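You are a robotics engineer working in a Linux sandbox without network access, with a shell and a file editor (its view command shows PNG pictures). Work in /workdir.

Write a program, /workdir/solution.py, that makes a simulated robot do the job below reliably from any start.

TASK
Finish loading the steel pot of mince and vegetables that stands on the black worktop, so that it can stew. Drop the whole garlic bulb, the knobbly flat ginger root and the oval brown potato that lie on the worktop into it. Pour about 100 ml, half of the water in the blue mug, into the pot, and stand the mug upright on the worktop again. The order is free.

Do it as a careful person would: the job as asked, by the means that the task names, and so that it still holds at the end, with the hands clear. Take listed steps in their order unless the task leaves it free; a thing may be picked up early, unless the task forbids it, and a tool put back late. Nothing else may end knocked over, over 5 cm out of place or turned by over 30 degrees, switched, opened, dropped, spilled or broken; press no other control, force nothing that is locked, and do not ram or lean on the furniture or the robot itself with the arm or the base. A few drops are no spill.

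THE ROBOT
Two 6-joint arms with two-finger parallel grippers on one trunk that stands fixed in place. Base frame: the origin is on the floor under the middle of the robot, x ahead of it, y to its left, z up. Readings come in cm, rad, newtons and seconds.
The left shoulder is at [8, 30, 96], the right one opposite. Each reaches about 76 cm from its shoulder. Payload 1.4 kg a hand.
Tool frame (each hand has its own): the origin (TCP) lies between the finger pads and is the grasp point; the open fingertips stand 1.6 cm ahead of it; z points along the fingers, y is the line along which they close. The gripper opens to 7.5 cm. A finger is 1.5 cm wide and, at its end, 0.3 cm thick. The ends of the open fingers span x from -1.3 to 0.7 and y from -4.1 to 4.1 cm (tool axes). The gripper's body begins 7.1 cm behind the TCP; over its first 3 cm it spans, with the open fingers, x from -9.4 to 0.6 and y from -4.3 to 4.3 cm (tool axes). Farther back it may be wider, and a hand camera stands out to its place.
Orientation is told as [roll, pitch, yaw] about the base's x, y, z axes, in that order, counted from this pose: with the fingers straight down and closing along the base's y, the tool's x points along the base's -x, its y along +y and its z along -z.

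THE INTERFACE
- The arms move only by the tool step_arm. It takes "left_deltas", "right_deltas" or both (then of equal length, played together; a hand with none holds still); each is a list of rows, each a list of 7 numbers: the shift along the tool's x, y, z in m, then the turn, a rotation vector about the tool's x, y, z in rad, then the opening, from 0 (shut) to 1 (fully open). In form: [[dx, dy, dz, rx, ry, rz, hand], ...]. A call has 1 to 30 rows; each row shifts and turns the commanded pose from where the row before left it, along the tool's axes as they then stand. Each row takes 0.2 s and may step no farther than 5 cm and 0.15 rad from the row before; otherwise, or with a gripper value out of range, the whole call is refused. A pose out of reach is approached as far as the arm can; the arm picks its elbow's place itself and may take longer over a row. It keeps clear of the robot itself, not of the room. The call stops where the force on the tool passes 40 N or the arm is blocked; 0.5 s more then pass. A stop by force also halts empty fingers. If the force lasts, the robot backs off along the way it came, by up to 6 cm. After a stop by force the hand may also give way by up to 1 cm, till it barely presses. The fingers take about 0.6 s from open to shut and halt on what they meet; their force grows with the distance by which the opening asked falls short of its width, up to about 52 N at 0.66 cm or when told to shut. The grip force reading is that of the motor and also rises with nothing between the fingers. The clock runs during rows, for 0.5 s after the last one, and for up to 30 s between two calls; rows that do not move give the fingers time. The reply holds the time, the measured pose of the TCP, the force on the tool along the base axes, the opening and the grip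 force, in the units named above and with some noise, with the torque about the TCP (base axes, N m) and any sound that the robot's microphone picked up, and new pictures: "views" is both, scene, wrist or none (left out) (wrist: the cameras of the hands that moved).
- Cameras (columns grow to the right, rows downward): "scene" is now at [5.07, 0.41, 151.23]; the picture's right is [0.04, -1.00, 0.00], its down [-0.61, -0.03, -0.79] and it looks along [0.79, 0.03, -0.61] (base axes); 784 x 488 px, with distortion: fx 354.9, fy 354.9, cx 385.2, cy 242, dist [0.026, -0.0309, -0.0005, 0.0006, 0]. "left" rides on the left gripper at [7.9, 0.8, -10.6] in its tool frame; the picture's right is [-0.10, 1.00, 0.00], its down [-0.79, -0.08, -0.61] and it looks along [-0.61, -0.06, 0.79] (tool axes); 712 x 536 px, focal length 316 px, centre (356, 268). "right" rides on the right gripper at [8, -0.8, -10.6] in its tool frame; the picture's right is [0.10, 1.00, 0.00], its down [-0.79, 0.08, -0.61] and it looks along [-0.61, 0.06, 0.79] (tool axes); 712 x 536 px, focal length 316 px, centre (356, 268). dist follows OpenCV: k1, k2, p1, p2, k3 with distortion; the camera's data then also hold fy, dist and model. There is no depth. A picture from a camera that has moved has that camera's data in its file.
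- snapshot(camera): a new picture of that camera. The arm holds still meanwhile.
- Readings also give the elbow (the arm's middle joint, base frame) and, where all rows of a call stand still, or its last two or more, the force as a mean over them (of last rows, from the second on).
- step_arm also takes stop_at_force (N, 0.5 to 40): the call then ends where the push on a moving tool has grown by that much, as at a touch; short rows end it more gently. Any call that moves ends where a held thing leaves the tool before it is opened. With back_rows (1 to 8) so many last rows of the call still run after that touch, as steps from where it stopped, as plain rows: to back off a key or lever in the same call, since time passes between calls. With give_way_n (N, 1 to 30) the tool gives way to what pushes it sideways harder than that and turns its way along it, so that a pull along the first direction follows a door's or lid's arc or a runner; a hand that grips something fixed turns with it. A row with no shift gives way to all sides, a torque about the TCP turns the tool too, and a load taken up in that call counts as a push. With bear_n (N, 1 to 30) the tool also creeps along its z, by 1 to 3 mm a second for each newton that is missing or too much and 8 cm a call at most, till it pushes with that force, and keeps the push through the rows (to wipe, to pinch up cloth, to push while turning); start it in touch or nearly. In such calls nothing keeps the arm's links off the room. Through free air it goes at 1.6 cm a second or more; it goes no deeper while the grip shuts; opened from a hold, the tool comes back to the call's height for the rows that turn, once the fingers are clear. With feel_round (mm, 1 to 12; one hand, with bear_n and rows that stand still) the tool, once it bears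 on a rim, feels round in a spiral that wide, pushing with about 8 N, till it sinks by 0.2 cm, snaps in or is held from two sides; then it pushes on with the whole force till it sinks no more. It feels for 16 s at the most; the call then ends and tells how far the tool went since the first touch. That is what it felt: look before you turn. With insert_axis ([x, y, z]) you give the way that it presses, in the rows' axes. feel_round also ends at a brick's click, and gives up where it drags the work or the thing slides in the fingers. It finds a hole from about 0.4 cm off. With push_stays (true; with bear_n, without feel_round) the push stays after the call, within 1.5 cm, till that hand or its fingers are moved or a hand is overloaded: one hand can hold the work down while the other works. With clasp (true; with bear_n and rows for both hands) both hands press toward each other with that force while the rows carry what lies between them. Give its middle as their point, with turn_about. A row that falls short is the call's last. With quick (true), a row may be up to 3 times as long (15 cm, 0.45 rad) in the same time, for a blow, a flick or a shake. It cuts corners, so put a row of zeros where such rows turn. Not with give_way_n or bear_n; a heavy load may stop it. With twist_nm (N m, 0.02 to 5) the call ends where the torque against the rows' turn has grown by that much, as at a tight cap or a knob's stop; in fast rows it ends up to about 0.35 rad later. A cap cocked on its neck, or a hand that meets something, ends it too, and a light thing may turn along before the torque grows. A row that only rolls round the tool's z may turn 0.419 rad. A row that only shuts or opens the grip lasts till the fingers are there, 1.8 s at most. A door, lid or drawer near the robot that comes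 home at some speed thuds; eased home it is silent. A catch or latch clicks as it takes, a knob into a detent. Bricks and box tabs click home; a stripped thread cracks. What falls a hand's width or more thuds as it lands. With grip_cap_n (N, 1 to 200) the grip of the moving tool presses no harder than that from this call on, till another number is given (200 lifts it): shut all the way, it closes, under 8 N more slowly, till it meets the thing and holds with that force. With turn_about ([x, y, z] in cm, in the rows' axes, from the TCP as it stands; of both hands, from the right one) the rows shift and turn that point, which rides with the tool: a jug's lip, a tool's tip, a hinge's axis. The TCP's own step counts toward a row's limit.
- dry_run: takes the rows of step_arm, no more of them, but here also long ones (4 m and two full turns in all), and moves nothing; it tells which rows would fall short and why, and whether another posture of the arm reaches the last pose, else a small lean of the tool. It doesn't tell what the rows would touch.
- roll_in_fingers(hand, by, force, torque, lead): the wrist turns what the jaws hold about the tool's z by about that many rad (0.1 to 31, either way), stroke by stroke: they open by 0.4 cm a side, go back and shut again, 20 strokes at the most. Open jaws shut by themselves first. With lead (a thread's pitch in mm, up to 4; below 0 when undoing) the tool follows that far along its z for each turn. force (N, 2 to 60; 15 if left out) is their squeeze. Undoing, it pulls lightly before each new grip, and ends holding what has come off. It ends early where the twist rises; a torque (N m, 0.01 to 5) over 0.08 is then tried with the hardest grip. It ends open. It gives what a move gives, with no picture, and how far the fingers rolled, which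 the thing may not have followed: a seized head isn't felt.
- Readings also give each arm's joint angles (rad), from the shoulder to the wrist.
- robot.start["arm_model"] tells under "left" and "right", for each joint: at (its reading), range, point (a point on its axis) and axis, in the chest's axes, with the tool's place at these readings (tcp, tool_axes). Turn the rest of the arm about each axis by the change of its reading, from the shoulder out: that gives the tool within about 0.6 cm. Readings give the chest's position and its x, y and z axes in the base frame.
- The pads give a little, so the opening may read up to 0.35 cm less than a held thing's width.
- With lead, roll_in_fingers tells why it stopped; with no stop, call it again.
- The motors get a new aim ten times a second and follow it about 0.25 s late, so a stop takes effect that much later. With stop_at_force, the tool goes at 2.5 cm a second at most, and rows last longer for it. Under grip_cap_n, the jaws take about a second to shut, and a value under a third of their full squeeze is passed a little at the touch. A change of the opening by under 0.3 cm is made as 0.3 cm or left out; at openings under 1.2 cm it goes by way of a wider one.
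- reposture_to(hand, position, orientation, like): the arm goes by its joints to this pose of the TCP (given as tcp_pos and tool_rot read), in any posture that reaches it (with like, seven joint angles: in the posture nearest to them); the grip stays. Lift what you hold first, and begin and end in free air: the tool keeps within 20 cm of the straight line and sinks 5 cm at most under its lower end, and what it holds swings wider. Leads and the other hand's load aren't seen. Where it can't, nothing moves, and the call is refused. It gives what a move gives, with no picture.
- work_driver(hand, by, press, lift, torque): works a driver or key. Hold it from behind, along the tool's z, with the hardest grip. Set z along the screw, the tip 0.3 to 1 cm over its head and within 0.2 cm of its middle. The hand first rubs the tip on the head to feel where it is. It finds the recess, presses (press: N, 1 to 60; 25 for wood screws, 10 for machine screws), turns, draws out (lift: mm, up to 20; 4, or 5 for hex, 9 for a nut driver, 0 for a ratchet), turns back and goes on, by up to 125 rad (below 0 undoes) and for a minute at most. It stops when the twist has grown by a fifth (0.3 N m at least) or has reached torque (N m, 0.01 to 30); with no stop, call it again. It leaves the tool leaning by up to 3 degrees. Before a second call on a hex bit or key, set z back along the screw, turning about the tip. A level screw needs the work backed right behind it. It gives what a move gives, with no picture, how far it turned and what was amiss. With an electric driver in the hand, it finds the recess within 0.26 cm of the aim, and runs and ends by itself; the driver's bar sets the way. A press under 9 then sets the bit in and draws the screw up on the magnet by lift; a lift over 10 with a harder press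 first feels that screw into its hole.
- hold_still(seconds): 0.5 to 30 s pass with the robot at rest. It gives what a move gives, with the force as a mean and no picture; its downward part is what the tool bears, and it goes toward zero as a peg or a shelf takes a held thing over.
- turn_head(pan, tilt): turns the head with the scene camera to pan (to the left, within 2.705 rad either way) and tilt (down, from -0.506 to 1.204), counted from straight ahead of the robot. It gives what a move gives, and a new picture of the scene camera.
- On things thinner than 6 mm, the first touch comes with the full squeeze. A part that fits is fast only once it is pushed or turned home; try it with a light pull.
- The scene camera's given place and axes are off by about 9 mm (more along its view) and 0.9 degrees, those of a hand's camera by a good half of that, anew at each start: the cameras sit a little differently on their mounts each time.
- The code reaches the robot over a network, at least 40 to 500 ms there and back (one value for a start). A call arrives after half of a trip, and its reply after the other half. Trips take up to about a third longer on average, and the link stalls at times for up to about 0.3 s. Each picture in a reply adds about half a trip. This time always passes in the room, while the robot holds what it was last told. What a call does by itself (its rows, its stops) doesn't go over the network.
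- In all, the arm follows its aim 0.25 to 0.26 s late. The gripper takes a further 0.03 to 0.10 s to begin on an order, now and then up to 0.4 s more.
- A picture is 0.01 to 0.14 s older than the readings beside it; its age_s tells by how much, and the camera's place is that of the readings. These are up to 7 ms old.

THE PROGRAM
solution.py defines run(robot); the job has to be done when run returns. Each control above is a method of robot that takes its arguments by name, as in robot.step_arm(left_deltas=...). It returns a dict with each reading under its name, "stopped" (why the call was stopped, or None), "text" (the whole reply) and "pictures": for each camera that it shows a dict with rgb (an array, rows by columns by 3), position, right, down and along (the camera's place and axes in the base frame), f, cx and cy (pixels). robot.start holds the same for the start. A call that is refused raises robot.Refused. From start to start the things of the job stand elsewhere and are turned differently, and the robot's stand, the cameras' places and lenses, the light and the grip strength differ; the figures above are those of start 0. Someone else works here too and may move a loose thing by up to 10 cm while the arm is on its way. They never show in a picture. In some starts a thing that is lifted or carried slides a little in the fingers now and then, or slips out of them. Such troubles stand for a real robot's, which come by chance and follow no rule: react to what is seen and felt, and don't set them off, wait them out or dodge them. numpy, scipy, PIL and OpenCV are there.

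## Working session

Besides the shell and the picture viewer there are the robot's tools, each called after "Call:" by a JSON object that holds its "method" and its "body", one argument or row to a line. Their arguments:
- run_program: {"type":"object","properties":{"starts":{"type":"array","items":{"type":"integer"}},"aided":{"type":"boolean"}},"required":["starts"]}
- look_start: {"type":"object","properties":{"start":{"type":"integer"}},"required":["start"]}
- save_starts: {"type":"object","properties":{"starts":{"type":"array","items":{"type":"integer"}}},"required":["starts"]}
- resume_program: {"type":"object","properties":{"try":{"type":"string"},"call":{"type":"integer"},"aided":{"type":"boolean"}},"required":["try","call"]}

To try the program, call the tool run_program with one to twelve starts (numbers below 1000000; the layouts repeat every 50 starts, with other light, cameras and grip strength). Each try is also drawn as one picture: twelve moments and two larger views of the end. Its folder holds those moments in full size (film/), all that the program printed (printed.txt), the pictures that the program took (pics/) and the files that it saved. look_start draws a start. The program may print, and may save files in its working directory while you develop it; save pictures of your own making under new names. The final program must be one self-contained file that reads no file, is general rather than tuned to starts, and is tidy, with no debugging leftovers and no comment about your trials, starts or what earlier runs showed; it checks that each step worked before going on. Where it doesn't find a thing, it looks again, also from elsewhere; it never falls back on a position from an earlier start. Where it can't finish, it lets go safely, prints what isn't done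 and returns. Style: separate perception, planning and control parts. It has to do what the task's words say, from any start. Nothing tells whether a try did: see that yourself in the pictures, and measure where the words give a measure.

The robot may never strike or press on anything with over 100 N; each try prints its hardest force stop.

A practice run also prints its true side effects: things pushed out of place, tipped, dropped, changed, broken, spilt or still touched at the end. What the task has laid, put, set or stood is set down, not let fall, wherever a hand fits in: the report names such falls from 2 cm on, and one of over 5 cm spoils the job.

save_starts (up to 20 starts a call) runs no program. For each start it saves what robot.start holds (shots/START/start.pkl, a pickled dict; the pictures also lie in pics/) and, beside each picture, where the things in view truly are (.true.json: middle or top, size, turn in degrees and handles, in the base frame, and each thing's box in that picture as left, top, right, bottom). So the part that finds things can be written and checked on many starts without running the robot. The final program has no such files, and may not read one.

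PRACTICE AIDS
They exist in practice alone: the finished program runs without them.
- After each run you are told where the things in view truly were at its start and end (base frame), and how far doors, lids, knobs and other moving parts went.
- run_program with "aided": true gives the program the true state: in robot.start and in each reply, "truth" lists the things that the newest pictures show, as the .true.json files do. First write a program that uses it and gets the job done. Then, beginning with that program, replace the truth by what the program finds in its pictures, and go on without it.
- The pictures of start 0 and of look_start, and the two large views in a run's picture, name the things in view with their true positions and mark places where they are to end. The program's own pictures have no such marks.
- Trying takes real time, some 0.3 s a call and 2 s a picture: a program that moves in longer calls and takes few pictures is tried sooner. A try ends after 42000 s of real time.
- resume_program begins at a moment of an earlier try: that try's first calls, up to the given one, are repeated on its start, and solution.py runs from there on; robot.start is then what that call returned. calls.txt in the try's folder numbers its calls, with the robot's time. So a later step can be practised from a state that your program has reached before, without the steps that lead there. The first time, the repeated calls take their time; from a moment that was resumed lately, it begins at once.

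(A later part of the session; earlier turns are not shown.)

```bash
cd /workdir; cat src/70_job.py
```

```text
# ======================================================================================
# Skills: keeping track of the scene, and handling things in it
# ======================================================================================

HEAD_VIEWS = [(-0.05, 0.85), (-0.45, 0.8), (0.35, 0.8), (-0.1, 0.65), (-0.1, 1.05)]
FOOD_SQUEEZE = 30.0
MUG_SQUEEZE = 200.0
LEAST_PINCH_DEPTH = 1.3
HOVER = 2.3


class Scene:
    """The things on the worktop and the foods in the pot, as last seen."""

    def __init__(self, robot):
        self.robot = robot
        self.things, self.in_pot = {}, {}
        self.pot_view = self.pot_aim = None
        self.front = math.inf       # the worktop reaches at least this far toward the robot

    @property
    def pot(self):
        return self.things[POT.name]

    def obstacles(self, without=None):
        return [thing for name, thing in {**self.things, **self.in_pot}.items() if name != without]

    def note(self, thing):
        if thing is not None:
            self.things[thing.shape.name] = thing
            if isinstance(thing.shape, Food):
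                self.front = min(self.front, thing.position[0])

    def survey(self, enough):
        """Find everything anew with the head, from further angles till enough() holds. Returns whether it does."""
        last_pot, self.things = self.things.get(POT.name), {}
        for aim in HEAD_VIEWS:
            view = head_view(self.robot, *aim)
            if POT.name not in self.things:
                self.note(find_pot(view, last_pot))
                self.pot_view, self.pot_aim = view, aim
            for shape, find in ((MUG, find_mug), (BOTTLE, find_bottle)):
                self.note(self.things.get(shape.name) or find(view))
            if POT.name in self.things:
                for food in FOODS:
                    if food.name not in {**self.things, **self.in_pot}:
                        self.note(find_food(view, food, self.pot, list(self.things.values())))
                if enough():
                    return True
        if POT.name not in self.things:
            raise Mishap("the pot is not to be seen")
        return False

    def check_pot(self):
        moved = find_moved_pot(head_view(self.robot, *self.pot_aim), self.pot)
        if moved is not None:
            self.note(moved)
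            raise Mishap("the pot has been moved")


class Hand:
    """What one arm can do among the things of the scene."""

    def __init__(self, arm, scene):
        self.arm, self.linkage, self.scene = arm, arm.linkage, scene
        self.held = None        # the thing in the fingers, in the tool frame
        self.home = None        # that thing as it stood
        self.grip = None
        self.way_out = None     # the postures through which it has been lifted and carried
        self.water = 0.0
        sign = self.linkage.sign
        self.rest = self.linkage.joints(Pose(np.array([27.0, 42.0 * sign, 111.0]), tool_axes(0.5 * sign, 0.6)))

    # ---- the empty hand ----

    def wake(self):
        """Raise the hand from where it starts, calibrate its camera against the tiles and rest it."""
        arm = self.arm
        x, y, z = arm.tool.position
        arm.follow(straight_path(self.linkage, arm.tool, Pose(np.array([x - 3.0, y, max(z, 101.0)]), tool_axes(0.0, 0.2))))
        arm.follow(chain(arm.joints, self.rest, 12))
        for heading, pitch in ((0.0, 1.3), (0.25, 1.15), (-0.25, 1.15)):
            facing_wall = Pose(np.array([36.0, 33.0 * self.linkage.sign, 119.0]), tool_axes(heading, pitch))
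            arm.follow(chain(arm.joints, self.linkage.joints(facing_wall), 12), rest=1)
            if arm.calibrate_camera():
                break
        arm.follow(chain(arm.joints, self.rest, 12))

    def route(self, goal):
        arm, things = self.arm, self.scene.obstacles()
        riders = riders_with(max(arm.opening, arm.width), self.held)
        if self.held is None:
            return plan_route(self.linkage, arm.joints, goal, riders, things)
        most_tilt = max(tilt_keeping(self.water) - TILT_RESERVE, self.tilt) + 0.01 if self.held.shape is MUG else TURN
        return plan_carry(self.linkage, arm.joints, goal, riders, self.held, self.scene.pot, things, most_tilt)

    def travel(self, goal):
        self.arm.follow(required(self.route(goal), f"there is no free way for the {self.arm.side} arm"), rest=1)

    def withdraw(self):
        """Bring the hand to its rest; where it is hemmed in, first back along its fingers and up."""
        arm = self.arm
        for _ in range(5):
            off_rest = np.abs(arm.joints - self.rest).max()
            if off_rest < 0.2:
                return arm.infer_command() if off_rest > 0.035 else None
            route = self.route(self.rest)
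            if route is None:
                back = self.linkage.joints(arm.tool.shifted(2.0 * UP - 3.0 * arm.tool.z))
                route = chain(arm.joints, np.clip(back, Linkage.LOWEST, Linkage.HIGHEST), 6)
            arm.follow(route, rest=1)
        raise Mishap(f"the {arm.side} arm cannot get back to its rest")

    def grips(self, thing):
        return plan_grips(self.linkage, thing, self.scene.obstacles(thing.shape.name))

    def reach_for(self, thing, grip, stops):
        """Bring the open fingers round a thing, looking and correcting at each stop on the way in."""
        arm = self.arm
        arm.opening = grip.opening
        posture = self.linkage.joints(grip.backed_off(stops[0]))
        self.travel(posture)
        for back in (*stops[1:], 0.0):
            arm.settle(posture, 0.8, 2)
            seen = arm.locate(arm.look(), thing)
            self.scene.note(seen)
            grip = nearest_grip(self.grips(seen), grip.pose.shifted(seen.position - thing.position))
            thing, grip = seen, required(grip, f"the {thing.shape.name} cannot be taken as planned")
            arm.opening = grip.opening
            posture = arm.move_straight(grip.backed_off(back))
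            if arm.settle(posture, 0.2 if back == 0 else 0.3) > 0.8:
                arm.move_straight(grip.backed_off(stops[0]))
                raise Mishap(f"the fingers did not get round the {thing.shape.name}")
        return thing, grip

    # ---- holding things ----

    def take(self, thing, grip, stops, squeeze):
        self.home, self.grip = self.reach_for(thing, grip, stops)
        self.held, self.way_out = Thing(thing.shape, self.arm.tool.inverse() @ self.home.pose), None
        del self.scene.things[thing.shape.name]
        self.arm.shut(squeeze)
        if not 0.55 * self.grip.width < self.arm.width < self.grip.width + 1.2:
            raise Mishap(f"the fingers have not shut on the {thing.shape.name} as they should")

    @property
    def tilt(self):
        return angle_between((self.arm.tool @ self.held.pose).z, UP)

    def is_holding(self):
        return self.arm.width > 0.2

    def check_hold(self):
        if not self.is_holding():
            raise Mishap(f"the {self.held.shape.name} is not in the fingers")

    def lift(self, speed, load=None):
        self.way_out = self.arm.joints[None]
        lifted = (self.home.pose @ self.held.pose.inverse()).shifted(1.4 * UP + 0.9 * self.grip.retreat)
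        posture = self.arm.move_straight(lifted, speed, load=load, rest=2)
        self.way_out = posture[None]
        self.check_hold()
        return posture

    def as_standing(self):
        """The held thing as it would stand on the worktop under the hand, and how far over that it is."""
        pose = self.arm.tool @ self.held.pose
        place = level_part(pose.position) + WORKTOP_Z * UP
        return standing(self.held.shape, place, azimuth(pose.axes[:, 0])), pose.position[2] - WORKTOP_Z

    def bring_home(self):
        """Carry what is held to just over its former place."""
        arm, scene = self.arm, self.scene
        tool, _ = plan_stand(self.linkage, self.held, arm.load, self.home, scene.front, scene.obstacles())
        route = self.route(self.linkage.joints(tool.shifted(HOVER * UP)))
        if route is None:
            reached = np.argmin(length(self.way_out - arm.joints))
            route = np.vstack([arm.joints, self.way_out[reached::-1]])
        arm.follow(route, 9.0, 0.25, rest=2)

    def set_down(self):
        """Stand what is held on the worktop, and hand its weight over."""
        arm = self.arm
        below, height = self.as_standing()
        if height > HOVER + 2.0 or length(below.position - self.home.position) > 3.0:
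            self.bring_home()
        if self.held.shape is MUG:
            self.held = self.see_mug() or self.held
        self.home, height = self.as_standing()
        goal, down = self.home.pose @ self.held.pose.inverse(), arm.joints
        if height > 1.0:
            arm.settle(arm.move_straight(goal.shifted(1.0 * UP), 3.0), 0.3, 3)
        if height > 0.4:
            down = arm.move_straight(goal, 1.5)
        arm.follow(chain(down, down, 2), load=NO_LOAD, rest=2)
        self.home, _ = self.as_standing()

    def clear(self):
        """Set down whatever is still held, draw the fingers off it, and bring the hand to its rest."""
        arm = self.arm
        if self.held is not None:
            if self.way_out is not None and self.is_holding():
                self.set_down()
            self.scene.note(self.home)
            self.held = None
            arm.open(self.grip.opening, 4)
            back = 5.0 if length(arm.tool.position - self.home.top) < 7.0 else 0.0
            arm.move_straight(arm.tool.shifted(back * self.grip.retreat), 4.0, load=NO_LOAD)
        self.withdraw()

    # ---- the foods ----

    def rate_food_grip(self, food):
        """The best grip on a food, and its cost together with that of the way into the pot."""
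        for grip in self.grips(food):
            held = Thing(food.shape, grip.pose.inverse() @ food.pose)
            others = self.scene.obstacles(food.shape.name)
            return grip, grip.cost + 0.3 * plan_release(self.linkage, held, grip.opening, self.scene.pot, others)[1]
        return None, math.inf

    def put_in_pot(self, food, grip):
        arm, scene, name = self.arm, self.scene, food.shape.name
        self.take(food, grip, (7.0, 3.5), FOOD_SQUEEZE)
        release, _ = plan_release(self.linkage, self.held, self.grip.opening, scene.pot, scene.obstacles())
        required(release, f"the {name} cannot be brought into the pot")
        self.lift(6.0)
        self.way_out = route = required(self.route(release), f"there is no free way for the {name}")
        highest = np.clip(np.argmax(self.linkage.pose(route).position[:, 2]), 1, len(route) - 2)
        arm.follow(route[:highest + 1])
        self.check_hold()
        scene.check_pot()
        arm.follow(route[highest:], 12.0, rest=1)
        arm.settle(release, 0.5, 2)
        self.check_hold()
        self.held = None
        arm.open(self.grip.opening)

    def look_into_pot(self):
        posture = plan_pot_view(self.linkage, self.arm.mount, self.scene.pot, self.scene.obstacles())
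        self.arm.opening = FULL_OPENING
        self.travel(required(posture, "no hand can look into the pot"))
        return self.arm.look()

    # ---- the mug ----

    def measure_water(self, least, most):
        """Look into the standing mug; this also shows where its handle is."""
        arm, scene = self.arm, self.scene
        arm.opening = FULL_OPENING
        for depth_seen in (9.5, 12.0, 8.0):
            mug = scene.things[MUG.name]
            posture = plan_water_view(self.linkage, arm.mount, mug, scene.obstacles(), depth_seen)
            if posture is not None:
                self.travel(posture)
                arm.settle(posture, 0.6, 1)
                view = arm.look()
                mug = with_handles(view, arm.locate(view, mug), view.likeness("blue"), trust=1.0)
                scene.note(mug)
                water = find_water(view, mug, least, most)
                if water is not None:
                    return water
        raise Mishap("the water in the mug is not to be seen")

    def rate_mug_grip(self, mug, water, use_cost):
        """Of the best pinch at each pitch and on each side of the mug, the best for a use, and its cost."""
        kinds = {}
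        for grip in self.grips(mug):
            side = dot(grip.pose.position - mug.position, grip.pose.axes[:, 1]) > 0
            kinds.setdefault((side, round(float(angle_between(grip.pose.z, -UP)) / 0.1)), grip)
        choices = [(None, math.inf)]
        for grip in list(kinds.values())[:12]:
            held = Thing(MUG, grip.pose.inverse() @ mug.pose)
            lifting = strain_cost(self.linkage, self.linkage.joints(grip.backed_off(HOVER)), mug_load(held, water))
            choices.append((grip, grip.cost + 0.5 * lifting + use_cost(held)))
        return min(choices, key=lambda choice: choice[1])

    def plan_pour(self, held, waters):
        return plan_pour(self.linkage, held, waters, self.scene.pot, self.scene.obstacles(MUG.name))

    def rate_pour(self, mug, waters):
        return self.rate_mug_grip(mug, waters[0], lambda held: self.plan_pour(held, waters)[1])

    def see_mug(self, just_taken=False):
        """The mug's pose in the hand as the hand's camera shows it now, or None."""
        view = self.arm.look()
        view.camera = self.arm.mount
        return find_held_mug(view, self.held, just_taken)

    def check_mug(self, just_taken=False):
        self.check_hold()
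        self.held = required(self.see_mug(just_taken), "the mug does not show in the fingers as it should")
        if dot(self.held.top - FINGERTIP, self.held.pose.z) < LEAST_PINCH_DEPTH:
            raise Mishap("the mug has slid too far down the fingers")

    def carry_mug(self, tool):
        route = required(self.route(self.linkage.joints(tool)), "there is no free way for the mug")
        self.way_out = np.vstack([self.way_out, route])
        self.arm.follow(route, 9.0, 0.2, rest=2)

    def pick_up_mug(self, mug, grip, water):
        self.water = water
        self.take(mug, grip, (6.0, 3.7), MUG_SQUEEZE)
        self.check_mug(just_taken=True)
        self.scene.check_pot()
        self.arm.settle(self.lift(2.0, mug_load(self.held, water)), 0.4, 3)
        self.check_mug()

    def bring_mug_nearer(self, mug, water):
        """Move the mug to where the other hand can take it, too."""
        scene = self.scene
        place = handover_place(self.linkage, mug, scene.pot, scene.front)

        def stand(held):
            return plan_stand(self.linkage, held, mug_load(held, water), place, scene.front, scene.obstacles(MUG.name))

        grip, _ = self.rate_mug_grip(mug, water, lambda held: stand(held)[1])
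        self.pick_up_mug(mug, required(grip, "the mug cannot be taken"), water)
        tool, _ = stand(self.held)
        self.carry_mug(tool.shifted(HOVER * UP))
        self.home, self.way_out = Thing(MUG, tool @ self.held.pose), self.way_out[-1:]

    def tip(self, pour, tilt, turn_speed):
        """Turn the mug about its lip to this tilt."""
        path = self.linkage.joints(pour.tool(self.held, np.linspace(self.tilt, tilt, 12)), within_reach=True)
        path += np.linspace(1, 0, 12)[:, None] * (self.arm.joints - path[0])
        self.water = min(self.water, water_kept(tilt))
        self.arm.follow(path, 4.0, turn_speed, mug_load(self.held, self.water), rest=2)
        return path[-1]

    def pour(self, mug, grip, waters):
        """Take the mug, which holds the first of two amounts, and tip it over the pot till it keeps the second."""
        arm, scene = self.arm, self.scene
        ready, last = tilt_keeping(waters[0]) - TILT_RESERVE, tilt_keeping(waters[1])
        self.pick_up_mug(mug, grip, waters[0])
        pour = required(self.plan_pour(self.held, waters)[0], "the mug cannot be tipped over the pot")
        self.carry_mug(pour.tool(self.held, ready))
        scene.check_pot()
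        self.check_mug()
        if arm.settle(self.tip(pour, ready, 0.1), 0.5, 2) > 2.0:
            raise Mishap("the mug has not come to its place over the pot")
        try:
            self.tip(pour, last - 0.07, 0.09)
            self.check_mug()
            arm.settle(self.tip(pour, last, 0.05), 0.25, 2)
            arm.wait(3.0)
        finally:
            self.tip(pour, ready, 0.2)
            arm.wait(1.0)


# ======================================================================================
# The job
# ======================================================================================

PORTION = 100.0
PORTION_TOLERANCE = 14.0
LIKELY_FILL = (140.0, 280.0)
AWKWARD_POUR = 7.5
ROUNDS = 8


class Job:
    """Each step works in rounds: it looks, returns True if its part is done, and else acts."""

    def __init__(self, robot):
        self.scene = Scene(robot)
        self.hands = [Hand(Arm(robot, side), self.scene) for side in ("right", "left")]
        self.patches_before = {}
        self.first_water = None
        self.poured = 0.0
        self.extra = 0.0
        self.has_tipped = self.has_moved_mug = False

    def persist(self, step, *arguments):
        """Run a step, with the hands cleared before each round, till it is done. Returns whether it is."""
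        for _ in range(ROUNDS):
            try:
                for hand in self.hands:
                    hand.clear()
                if step(*arguments):
                    return True
            except Mishap as mishap:
                print(f"Looking again: {mishap}.")
        return False

    def nearest_hand(self, thing):
        return min(self.hands, key=lambda hand: length(thing.position - hand.linkage.base))

    def load_food(self, food):
        scene = self.scene

        def is_found(view):
            if food.name in self.patches_before:
                patches = patches_in_pot(view, scene.pot, food.colour)
                seen = find_new_in_pot(self.patches_before[food.name], patches, food, scene.pot)
                if seen is not None:
                    scene.in_pot[food.name] = seen
                    scene.things.pop(food.name, None)
            return food.name in {**scene.things, **scene.in_pot}

        if not scene.survey(lambda: is_found(scene.pot_view)) and food.name in self.patches_before:
            is_found(self.nearest_hand(scene.pot).look_into_pot())
        if food.name in scene.in_pot:
            return True
        thing = required(scene.things.get(food.name), f"the {food.name} is not to be seen")
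        self.patches_before[food.name] = patches_in_pot(scene.pot_view, scene.pot, food.colour)
        hand, grip, _ = min(((hand, *hand.rate_food_grip(thing)) for hand in self.hands), key=lambda choice: choice[2])
        hand.put_in_pot(thing, required(grip, f"neither hand can take the {food.name}"))
        return False

    def pour_water(self):
        scene = self.scene
        scene.survey(lambda: MUG.name in scene.things)
        nearest = self.nearest_hand(required(scene.things.get(MUG.name), "the mug is not to be seen standing"))
        water = nearest.measure_water(*(LIKELY_FILL if self.first_water is None else (20.0, self.first_water + 20.0)))
        self.first_water = self.first_water or water
        self.poured = self.first_water - water
        if self.poured > PORTION - PORTION_TOLERANCE:
            return True
        if self.has_tipped:
            self.extra += 0.5 * min(PORTION - self.poured, 40.0)
        self.has_tipped = False
        mug, waters = scene.things[MUG.name], (water, self.first_water - PORTION - self.extra)
        hand, grip, cost = min(((hand, *hand.rate_pour(mug, waters)) for hand in self.hands), key=lambda choice: choice[2])
        if cost > AWKWARD_POUR and not self.has_moved_mug:
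            nearest.bring_mug_nearer(mug, water)
            self.has_moved_mug = True
        elif cost < INFEASIBLE:
            if hand is not nearest:
                nearest.withdraw()
            hand.pour(mug, grip, waters)
            self.has_tipped = True
        else:
            self.has_moved_mug = False
            raise Mishap("the mug cannot be taken so that it pours into the pot")
        return False

    def do(self):
        """Returns what is not done."""
        for hand in self.hands:
            hand.wake()
        undone = [f"the {food.name} is not seen in the pot" for food in FOODS if not self.persist(self.load_food, food)]
        if not self.persist(self.pour_water):
            undone.append(f"the pouring is not finished (about {self.poured:.0f} ml are measured)")
        elif self.poured > PORTION + 2 * PORTION_TOLERANCE:
            undone.append(f"too much water has left the mug (about {self.poured:.0f} ml)")
        if not self.persist(lambda: True):
            undone.append("the hands are not clear")
        return undone


def run(robot):
    job = Job(robot)
    try:
        undone = job.do()
    except Mishap as mishap:
        undone = [f"nothing is loaded, as {mishap}"]
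    if undone:
        print("Not done: " + "; ".join(undone) + ".")
    else:
        print(f"Done: the three foods are in the pot, and about {job.poured:.0f} ml of water.")
```

```bash
cd /workdir; cat dev/rec.py dev/build.py; for s in 101 107; do echo == $s; grep -v '  go\|learn\|patch\|survey\|mount' runs/017_start$s/dbg.txt | cut -c1-220; done
```

```text
# ---- practice harness ----
import pickle as _pk, traceback as _tb
np.set_printoptions(suppress=True,precision=2,linewidth=220)
_DBG=open('dbg.txt','w'); _CALLS=[]; _STATE={}
def P(*a): print(f'[{len(_CALLS)}|{_STATE.get("clock",0):.0f}s]',*a,file=_DBG,flush=True)
def _truth(name):
    t=_STATE.get('truth')
    if isinstance(t,dict): t=t.get('things',t)
    for x in t or []:
        if x['name']==name: return x
class _Rec:
    def __init__(s,robot): s._r=robot; s.start=robot.start; s.Refused=robot.Refused
    def __getattr__(s,n):
        def f(**k):
            r=getattr(s._r,n)(**k); _CALLS.append((n,k,r)); _STATE['clock']=r.get('clock',_STATE.get('clock',0))
            if r.get('truth'): _STATE['truth']=r['truth']
            if r.get('stopped'): P('STOPPED',r['stopped'])
            for w in ('thud','sound','heard','click','splash'):
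                if w in r['text']: P('TEXT',[l for l in r['text'].split('\n') if w in l]); break
            return r
        return f
def _wrap(owner,name,after,before=None):
    raw=owner[name] if isinstance(owner,dict) else owner.__dict__[name]; static=isinstance(raw,staticmethod); f=raw.__func__ if static else raw
    def g(*a,**k):
        b=before(*a,**k) if before else None
        r=f(*a,**k); after(r,b,*a,**k); return r
    if isinstance(owner,dict): owner[name]=g
    else: setattr(owner,name,staticmethod(g) if static else g)
_G=globals(); _d=lambda x:np.degrees(x).round(1)
_wrap(Arm,'follow',lambda r,b,a,path,*x,**k:P('  go',a.side[0],a.tool.position.round(1),'err',a.tool.position-a.linkage.pose(path[-1]).position,'dq',_d(a.joints-path[-1]),'lead',_d(a.lead),'w',a.width))
_wrap(Arm,'learn',lambda r,b,a,s,e,n:P('  learn',a.side[0],*(('rot',_d(e),'sd',_d(np.sqrt(np.diag(n)))) if not s[:,6:].any() else ('pos',e)),'off',_d(a.linkage.offsets),'base',a.linkage.base-a.motors.base))
_wrap(Arm,'shut',lambda r,b,a,*x:P('shut',a.width,a.reading('finger_force')))
_wrap(Arm,'calibrate_camera',lambda r,b,a:P('mount',r,a.mount.position))
_f=lambda t:(*t.position[:2].round(1).tolist(),round(float(_d(azimuth(t.pose.axes[:,0])))))
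_wrap(Scene,'survey',lambda r,b,j,w:P('survey',{n[:6]:_f(t) for n,t in j.things.items()},'in pot',{n[:6]:_f(t)[:2] for n,t in j.in_pot.items()}))
_wrap(Hand,'reach_for',lambda r,b,h,t,g,s:P('reached',t.shape.name,h.arm.side,'q',_d(h.arm.joints),'cost',round(r[1].cost,2),'width',r[1].width,'pitch',_d(angle_between(r[1].pose.z,-UP))))
def _seen(r,b,h,*a,**k):
    if r is None: P('held: NOT SEEN'); return
    P('held: moved',(h.held.pose.inverse()@r.pose).carry(np.array([9.5*UP]))[0]-9.5*UP,_d(rotation_vector(r.pose.axes@h.held.pose.axes.T)),'depth %.2f w %.2f'%(dot(r.top-FINGERTIP,r.pose.z),h.arm.width),'tilt',_d(angle_between((h.arm.tool@r.pose).z,UP)),'centre',(h.arm.tool@r.pose).carry(np.array([[1.9,0,4.75]]))[0],*(['truth',{k:v for k,v in (_truth('mug') or {}).items() if k in('centre','tilt')}] if _STATE.get('truth') else []))
_wrap(Hand,'see_mug',_seen)
_wrap(_G,'find_water',lambda r,b,v,m,*a:P('water',r and round(r),'depth',r and round(depth_of_water(r),2)))
_wrap(Hand,'tip',lambda r,b,h,p,t,s:P('tipped to',_d(t),'is',_d(h.tilt),'lip',p.lip-h.scene.pot.position,'dir',_d(p.direction),'lip angle',_d((p.lip_angle+np.pi)%TURN-np.pi),'q',_d(h.arm.joints)))
_wrap(Arm,'wait',lambda r,b,a,s:P('waited',s,'tilt',[_d(h.tilt) for h in _STATE['job'].hands if h.held is not None],(_truth('mug') or {}).get('tilt')))
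_wrap(Job,'__init__',lambda r,b,j,rb:_STATE.update(job=j))
def _rel(r,b,a,*x):
    j=_STATE['job']
    if POT.name in j.scene.things: P('opened at',a.tool.position-j.scene.pot.position,'w',a.width)
_wrap(Arm,'open',_rel)
_wrap(_G,'find_new_in_pot',lambda r,b,x,y,f,p:P('patch',f.name,ndimage.binary_opening(y&~ndimage.binary_dilation(x),np.ones((4,4))).sum()/16))
_wrap(_G,'find_moved_pot',lambda r,b,v,p:r and P('POT MOVED',(r.position-p.position)[:2]))
_wrap(Hand,'rate_pour',lambda r,b,h,m,w:r[0] and P('pour rating',h.arm.side,round(r[1],1),'wrist offset',_d(h.linkage.offsets[3])))
def _lag(r,b,a,*x,**k):
    if a.load[3]: P('  go lag',_d(a.motors.joints(a.command)-a.motors.joints(a.read_pose)),'model',_d(a.linkage.lag(a.joints,a.load)),'F',a.reading('force'))
_wrap(Arm,'play',_lag)
_init=Mishap.__init__
def _mi(s,*a): _init(s,*a); P('MISHAP',*a)
Mishap.__init__=_mi
_run=run
def run(robot):
    try: _run(_Rec(robot))
    except Exception: P(_tb.format_exc()); print(_tb.format_exc()[-900:])
    finally:
        if not _STATE.get('replay'): _pk.dump((robot.start,_CALLS),open('calls.pkl','wb'))
import sys,glob
src=''.join(open(f).read() for f in sorted(glob.glob('/workdir/src/[0-9]*.py'))).rstrip()+'\n'
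open('/workdir/dev/sol.py','w').write(src)
if len(sys.argv)>1:
    extra=''.join('\n\n'+open(f'/workdir/dev/{a}.py').read() for a in sys.argv[1:] if a!='final')
    open('/workdir/solution.py','w').write(src+extra)
== 101
[16|42s] reached ginger root right q [ 25.4   4.4 121.3   5.3 -11.3 -15.7] cost 3.62 width 6.6 pitch 50.2
[17|45s] shut 6.48 27.8
[19|48s] HOLD 0 6.48 {'name': 'ginger root', 'centre': [44.0, -13.4, 94.6], 'size': [9.3, 6.6, 2.8], 'yaw': 0.0, 'tilt': 1, 'foot_top_z': [93.0, 96.1]}
[28|60s] opened at [-12.79 -15.51   1.98] w 7.28
[35|79s] MISHAP the ginger root is 3.1 cm from where it was
[37|86s] no grip 1
[44|106s] reached ginger root right q [15.8 19.2 93.7 40.3 27.6 67.5] cost 8.51 width 5.7 pitch 37.7
[45|110s] shut 0.0 17.0
[45|110s] MISHAP the fingers have not shut on the ginger root as they should
[49|115s] opened at [ -8.46 -15.84   2.89] w 7.49
[53|127s] no grip 2
[59|144s] reached ginger root right q [ 25.5   3.3 119.   17.3 -21.6 -22.8] cost 1.14 width 2.7 pitch 45.0
[60|146s] shut 2.2 26.9
[62|150s] HOLD 3 2.21 {'name': 'ginger root', 'centre': [46.0, -16.6, 93.8], 'size': [9.3, 6.6, 2.8], 'yaw': -6.0, 'tilt': 14, 'foot_top_z': [91.2, 96.5]}
[69|160s] opened at [-14.39 -19.07   1.59] w 5.06
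[77|181s] reached ginger root right q [ 23.3   7.8 109.4  31.1 -16.  -23.5] cost 1.74 width 2.7 pitch 35.0
[78|184s] shut 2.29 28.0
[80|187s] HOLD 4 2.29 {'name': 'ginger root', 'centre': [45.3, -16.6, 95.1], 'size': [9.3, 6.6, 2.8], 'yaw': -1.0, 'tilt': 2, 'foot_top_z': [93.5, 96.7]}
[89|200s] opened at [-14.54 -18.85   2.05] w 5.08
[97|222s] reached ginger root right q [ 30.7   5.4 118.8  10.5 -31.2  -1.5] cost 10.62 width 6.6 pitch 52.8
[98|225s] STOPPED stopped in row 3 (right hand): the held thing left the tool; the commanded pose is now the measured one
[98|225s] MISHAP the right arm was stopped (stopped in row 3 (right hand): the held thing left the tool; the commanded pose is now the measured one)
[102|230s] opened at [-11.32 -18.13   3.6 ] w 7.5
[110|251s] reached ginger root right q [ 25.4  10.2 109.1  26.3 -31.3 -29.9] cost 4.12 width 6.6 pitch 45.2
[111|253s] shut 6.49 28.1
[113|256s] HOLD 5 6.49 {'name': 'ginger root', 'centre': [44.5, -18.6, 94.8], 'size': [9.3, 6.6, 2.8], 'yaw': -25.0, 'tilt': 1, 'foot_top_z': [93.2, 96.3]}
[123|271s] opened at [-12.03 -20.1    2.62] w 7.29
== 107
[13|37s] MISHAP the ginger root is 1.8 cm from where it was
[20|57s] reached ginger root right q [ 28.4   5.2 117.   14.1 -10.8 -17.8] cost 4.36 width 6.6 pitch 45.2
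[21|59s] shut 6.48 26.1
[23|63s] HOLD 0 6.48 {'name': 'ginger root', 'centre': [44.0, -12.0, 94.6], 'size': [9.3, 6.6, 2.8], 'yaw': 0.0, 'tilt': 2, 'foot_top_z': [93.0, 96.2]}
[32|77s] opened at [-12.42 -15.48   2.41] w 7.29
[39|97s] MISHAP the ginger root cannot be taken as planned
[46|118s] reached ginger root right q [ 21.5   8.4 110.2  19.3  -1.2 -40.4] cost 11.92 width 4.8 pitch 42.1
[47|122s] shut 0.0 0.0
[47|122s] MISHAP the fingers have not shut on the ginger root as they should
[51|128s] opened at [ -9.63 -15.23   3.13] w 7.2
[54|136s] no grip 2
[64|159s] reached ginger root right q [ 37.3   9.8 104.8  43.3 -20.4 -40.4] cost 0.73 width 2.7 pitch 30.0
[65|162s] shut 2.13 26.4
[67|166s] HOLD 3 2.1 {'name': 'ginger root', 'centre': [41.8, -10.3, 94.7], 'size': [9.3, 6.6, 2.8], 'yaw': -8.0, 'tilt': 14, 'foot_top_z': [92.0, 97.3]}
[75|178s] opened at [-18.61 -13.39   1.72] w 5.04
[83|201s] reached ginger root right q [ 37.    8.2 105.9  42.9 -20.3 -39.5] cost 1.64 width 2.7 pitch 30.0
[84|204s] shut 2.25 27.4
[86|208s] HOLD 4 2.22 {'name': 'ginger root', 'centre': [41.1, -10.7, 94.6], 'size': [9.3, 6.6, 2.8], 'yaw': -8.0, 'tilt': 12, 'foot_top_z': [92.1, 97.1]}
[94|220s] opened at [-18.6  -14.15   1.94] w 5.1
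[104|245s] reached ginger root right q [ 37.2   2.3 120.   18.8 -24.8 -27.6] cost 1.27 width 6.6 pitch 45.0
[105|247s] shut 6.48 25.8
[107|251s] HOLD 5 6.48 {'name': 'ginger root', 'centre': [40.1, -10.8, 94.9], 'size': [9.3, 6.6, 2.8], 'yaw': -8.0, 'tilt': 1, 'foot_top_z': [93.4, 96.4]}
[114|262s] opened at [-16.32 -14.19   1.69] w 7.5
```

```bash
cd /workdir; python3 -c "
import cv2,numpy as np,glob
rows=[]
for s in (101,107):
    ims=[cv2.resize(cv2.imread(f'runs/017_start{s}/h{i}.png'),(300,245)) for i in (0,3,4,5)]
    rows.append(np.hstack(ims))
cv2.imwrite('view/h.png',np.vstack(rows))
"; ls runs/017_start101; cat dev/draw.py dev/mc.py
```

```text
calls.pkl
calls.txt
dbg.txt
film
film.png
h0.png
h3.png
h4.png
h5.png
pics
printed.txt
solution.py
from sol import *
def overlay(v,things,centre=None,S=3,size=(760,440),mask=True):
    im=v.rgb[:,:,::-1].copy()
    if mask: im[v.hidden]=im[v.hidden]*.6+np.array([60,0,0])
    im=im.clip(0,255).astype(np.uint8)
    u=v.centre if centre is None else v.project(np.asarray(centre,float)); o=np.array(size)/2-S*u
    im=cv2.warpAffine(im,np.array([[S,0,o[0]],[0,S,o[1]]]),size,flags=cv2.INTER_CUBIC if S>1 else cv2.INTER_AREA)
    for th in things:
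        if th is None: continue
        if th.shape is BOTTLE: P=[rim_outline(v,th,4.4,h)[0] for h in (0,15)]
        else:
            P=[o_[0][o_[2]] for _,o_ in outlines(v,th)]
            if th.shape.radius: P.append(th.balls[:,:3])
        for p in v.project(np.vstack(P))*S+o: cv2.circle(im,(int(p[0]*4),int(p[1]*4)),4,(0,255,0),-1,cv2.LINE_AA,2)
    return im
def label(im,t): cv2.putText(im,str(t),(5,18),0,.55,(0,0,255),2); return im
def grid(ims,cols,out='/workdir/view/s.png'):
    ims=list(ims)
    while len(ims)%cols: ims.append(np.zeros_like(ims[0]))
    cv2.imwrite(out,np.vstack([np.hstack(ims[i:i+cols]) for i in range(0,len(ims),cols)]))
import sys,time; sys.path.insert(0,'/workdir/dev')
import sol; from sol import *
from collections import Counter
rng=np.random.default_rng(1); L=[Linkage('right'),Linkage('left')]
pots=[(63.9,10),(56,1.9),(54.4,10),(51,1.2),(56,10),(51,3.9),(66,10),(60,17)]
def scene():
    px,py=pots[rng.integers(len(pots))]; P=lambda x,y:np.array([px+x,py+y,92.])
    return {POT.name:standing(POT,P(0,0),math.pi/2),MUG.name:standing(MUG,P(rng.uniform(-9,1),rng.uniform(-38,-26)),rng.uniform(0,TURN)),
      BOTTLE.name:standing(BOTTLE,P(14.5,-33)),GARLIC.name:standing(GARLIC,P(-13,12)),GINGER.name:standing(GINGER,P(-11,-15)),
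      POTATO.name:standing(POTATO,P(rng.uniform(-15,-6),rng.uniform(-34,-24)),rng.uniform(0,TURN))}
if __name__=='__main__':
  for food in FOODS:
    res=[]; t0=time.time()
    while len(res)<80:
        s=scene(); th=s.pop(food.name)
        for f in FOODS[:FOODS.index(food)]: s.pop(f.name)
        p=th.position+rng.uniform(2,10)*bearing(rng.uniform(0,TURN)); th=standing(food if food.is_round or rng.random()<.7 else overturned(food),p,rng.uniform(0,TURN))
        if p[0]<s[POT.name].position[0]-15: continue
        gap=min((distance_to(o,th.balls[:,:3])-th.balls[:,3]).min() for o in s.values())
        if gap<-0.6: continue
        best=min([g for l in L for g in plan_grips(l,th,list(s.values()))[:1]],key=lambda g:g.cost,default=None)
        res.append((gap,best.cost if best else 99,best.width if best else 0))
    r=np.array(res); print(food.name,'%.1fs each'%((time.time()-t0)/80),Counter(r[:,2].tolist()))
    for lo,hi in((-1,.5),(.5,2),(2,4),(4,99)):
        k=(r[:,0]>=lo)&(r[:,0]<hi); print('  gap',lo,hi,'n',k.sum(),'none',(r[k,1]>50).sum(),'cost>3',((r[k,1]>3)&(r[k,1]<50)).sum())
```

View /workdir/view/h.png

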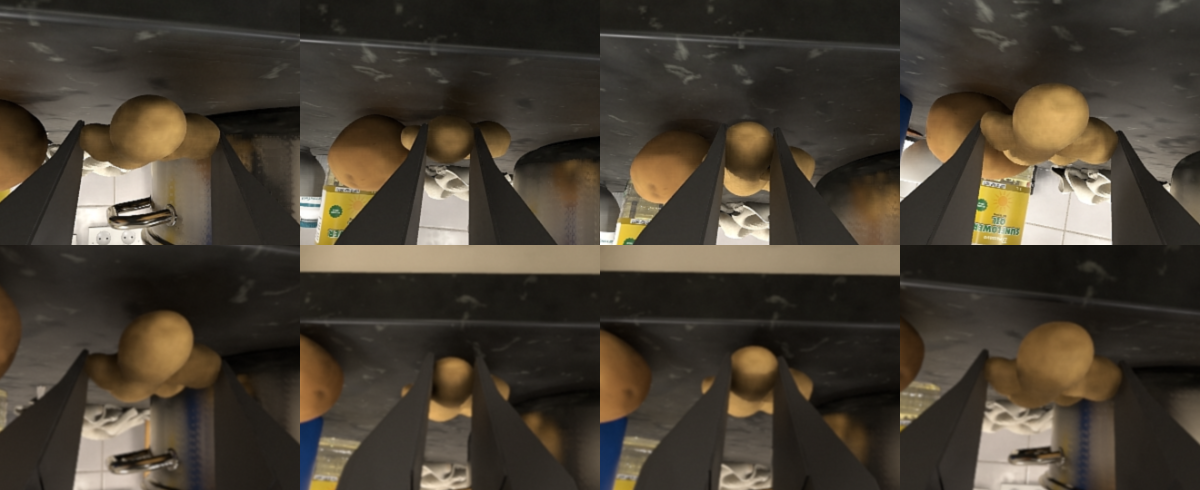

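```bash
cd /workdir; for d in runs/01[1-4]_*; do echo "== $d"; grep -A3 'reached ginger' $d/dbg.txt | grep -v '  go\|learn' | cut -c1-170; grep 'MISHAP' $d/dbg.txt | cut -c1-150; done; grep -n -A12 '^GINGER' src_v3/20_things.py
```

```text
== runs/011_start14
[34|82s] reached ginger root right q [ 26.7  38.4  63.1  50.9 -13.3 -24. ] cost 0.65 pitch 30.0
[35|85s] shut 2.23 25.8
[37|90s] STOPPED stopped in row 6 (right hand): the held thing left the tool; the commanded pose is now the measured one
--
[54|131s] reached ginger root right q [ 18.7  35.   66.6  60.3 -17.7 -42.5] cost 0.61 pitch 25.0
[55|134s] shut 2.23 25.6
[37|90s] MISHAP the right arm was stopped (stopped in row 6 (right hand): the held thing left the tool; the commanded pose is now the measured one)
[46|111s] MISHAP the ginger root is not where it was
== runs/011_start18
[38|108s] reached ginger root left q [-37.2  45.4  52.   57.5  17.2  32.3] cost 0.67 pitch 30.0
[39|111s] shut 2.22 27.6
[13|38s] MISHAP the potato is 1.8 cm from where it was
== runs/011_start50
[37|102s] reached ginger root right q [ 33.5  32.7  72.9  49.1 -16.5 -30.5] cost 0.66 pitch 30.0
[38|104s] shut 2.16 30.3
[40|110s] STOPPED stopped in row 5 (right hand): the held thing left the tool; the commanded pose is now the measured one
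--
[53|139s] reached ginger root right q [ 32.3  33.1  69.5  60.1 -10.9 -31.6] cost 0.51 pitch 20.0
[54|142s] shut 2.17 31.0
[13|37s] MISHAP the potato is 2.3 cm from where it was
[40|110s] MISHAP the right arm was stopped (stopped in row 5 (right hand): the held thing left the tool; the commanded pose is now the measured one)
[92|245s] MISHAP the mug does not show in the fingers as it should
== runs/011_start54
[31|86s] reached ginger root left q [-50.5  36.3  67.5  51.6  26.1  43.7] cost 0.99 pitch 35.0
[32|89s] shut 2.13 26.9
[33|91s] STOPPED stopped in row 1 (left hand): the held thing left the tool; the commanded pose is now the measured one
[33|91s] MISHAP the left arm was stopped (stopped in row 1 (left hand): the held thing left the tool; the commanded pose is now the measured one)
--
[46|123s] reached ginger root left q [-51.3  41.   61.2  54.5  33.5  51.9] cost 1.1 pitch 40.0
[47|126s] shut 2.15 25.8
[49|132s] STOPPED stopped in row 6 (left hand): the held thing left the tool; the commanded pose is now the measured one
--
[62|164s] reached ginger root left q [-52.7  43.   56.5  55.2  25.4  42.9] cost 0.81 pitch 35.0
[63|167s] shut 2.19 27.0
[33|91s] MISHAP the left arm was stopped (stopped in row 1 (left hand): the held thing left the tool; the commanded pose is now the measured one)
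[49|132s] MISHAP the left arm was stopped (stopped in row 6 (left hand): the held thing left the tool; the commanded pose is now the measured one)
[99|272s] MISHAP the right arm was stopped (stopped in row 10 (right hand): the held thing left the tool; the commanded pose is now the measured one)
[117|311s] MISHAP the mug is 1.8 cm from where it was
[130|346s] MISHAP the mug is 2.3 cm from where it was
[149|390s] MISHAP the fingers did not get round the mug
[168|434s] MISHAP the fingers did not get round the mug
[174|452s] MISHAP the mug cannot be taken
[181|474s] MISHAP the mug cannot be taken
[188|495s] MISHAP the mug cannot be taken
== runs/012_start14
== runs/013_start100
[36|81s] reached ginger root left q [-44.2  47.8  51.3  49.4  26.1  35.6] cost 0.73 pitch 40.0
[37|84s] shut 2.24 30.8
== runs/013_start101
[33|88s] reached ginger root left q [-58.4  52.7  43.7  54.2  35.8  46.7] cost 1.23 pitch 45.0
[34|91s] shut 2.3 29.5
== runs/013_start102
[36|90s] reached ginger root left q [-51.   36.4  68.1  50.9  26.   44.4] cost 0.66 pitch 35.0
[37|93s] shut 2.26 25.7
[13|33s] MISHAP the potato is 2.6 cm from where it was
[72|187s] MISHAP the right arm was stopped (stopped in row 7 (right hand): the held thing left the tool; the commanded pose is now the measured one)
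== runs/013_start103
[36|116s] reached ginger root left q [-65.9  47.4  52.2  57.7  39.7  55.9] cost 0.97 pitch 45.0
[37|120s] shut 2.22 26.4
[27|86s] MISHAP the ginger root is 2.2 cm from where it was
[67|211s] MISHAP the water in the mug is not to be seen
== runs/013_start104
[33|79s] reached ginger root left q [-49.9  37.   67.1  51.4  25.8  43.6] cost 0.63 pitch 35.0
[34|82s] shut 2.32 26.5
== runs/013_start105
[31|80s] reached ginger root left q [-61.4  41.3  61.1  55.1  34.4  53.4] cost 0.81 pitch 40.0
[32|83s] shut 2.28 26.4
[34|89s] STOPPED stopped in row 10 (left hand): the held thing left the tool; the commanded pose is now the measured one
[34|89s] MISHAP the left arm was stopped (stopped in row 10 (left hand): the held thing left the tool; the commanded pose is now the measured one)
[41|102s] MISHAP neither hand can take the ginger root
[42|105s] MISHAP neither hand can take the ginger root
[43|107s] MISHAP neither hand can take the ginger root
[44|110s] MISHAP neither hand can take the ginger root
[45|112s] MISHAP neither hand can take the ginger root
[46|115s] MISHAP neither hand can take the ginger root
[47|117s] MISHAP neither hand can take the ginger root
== runs/014_start102
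[36|94s] reached ginger root left q [-50.9  36.5  68.2  50.8  25.9  44.1] cost 1.79 width 2.7 pitch 35.0
[37|97s] shut 2.26 26.4
[13|34s] MISHAP the potato is 2.6 cm from where it was
[78|198s] MISHAP the mug has slid too far down the fingers
== runs/014_start105
[32|84s] reached ginger root left q [-61.4  41.4  61.1  55.1  34.   53.5] cost 1.93 width 2.7 pitch 40.0
[33|86s] shut 2.25 27.2
[52|135s] MISHAP there is no free way for the garlic bulb
== runs/014_start106
[36|97s] reached ginger root left q [-43.8  23.6  88.   41.1  22.7  36.7] cost 1.72 width 2.7 pitch 35.0
[37|100s] shut 2.24 27.9
[107|314s] MISHAP the left arm was stopped (stopped in row 26 (left hand): the held thing left the tool; the commanded pose is now the measured one)
[111|319s] MISHAP the left arm cannot reach that far
[117|335s] MISHAP the mug is not to be seen standing
[122|346s] MISHAP the mug is not to be seen standing
[127|357s] MISHAP the mug is not to be seen standing
[132|368s] MISHAP the mug is not to be seen standing
[137|380s] MISHAP the mug is not to be seen standing
== runs/014_start54
[31|88s] reached ginger root left q [-51.3  33.6  74.9  43.2  29.5  42.5] cost 1.91 width 2.7 pitch 40.0
[32|91s] shut 2.28 26.8
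[74|218s] MISHAP the mug has slid too far down the fingers
[75|221s] MISHAP the right arm was stopped (stopped in row 6 (right hand): the held thing left the tool; the commanded pose is now the measured one)
[79|226s] MISHAP the right arm cannot reach that far
69:GINGER = Food(
70-    "ginger root", 2.8,
71-    np.vstack([[[-3.5, -0.59, 1.38, 1.16]],
72-               chain([-2.55, -0.68, 1.38, 1.36], [0.68, -0.46, 1.38, 1.26], 4),
73-               chain([1.5, -0.55, 1.38, 1.33], [3.15, -0.73, 1.38, 1.46], 3),
74-               chain([-0.79, 0.57, 1.38, 1.23], [0.17, 2.08, 1.38, 1.2], 3),
75-               chain([2.38, 0.62, 1.38, 0.71], [3.61, 1.5, 1.38, 1.04], 3),
76-               chain([0.7, -1.73, 1.38, 0.84], [0.8, -2.3, 1.38, 0.97], 2)]),
77-    colour="tan", is_round=False, grip_point=(-2.8, -0.66, 1.38), grip_width=2.7)
78-FOODS = (POTATO, GINGER, GARLIC)
79-
80-POT = Shape(
81-    "pot", 10.7,grep: runs/012_start14/dbg.txt: No such file or directory
grep: runs/012_start14/dbg.txt: No such file or directory
```

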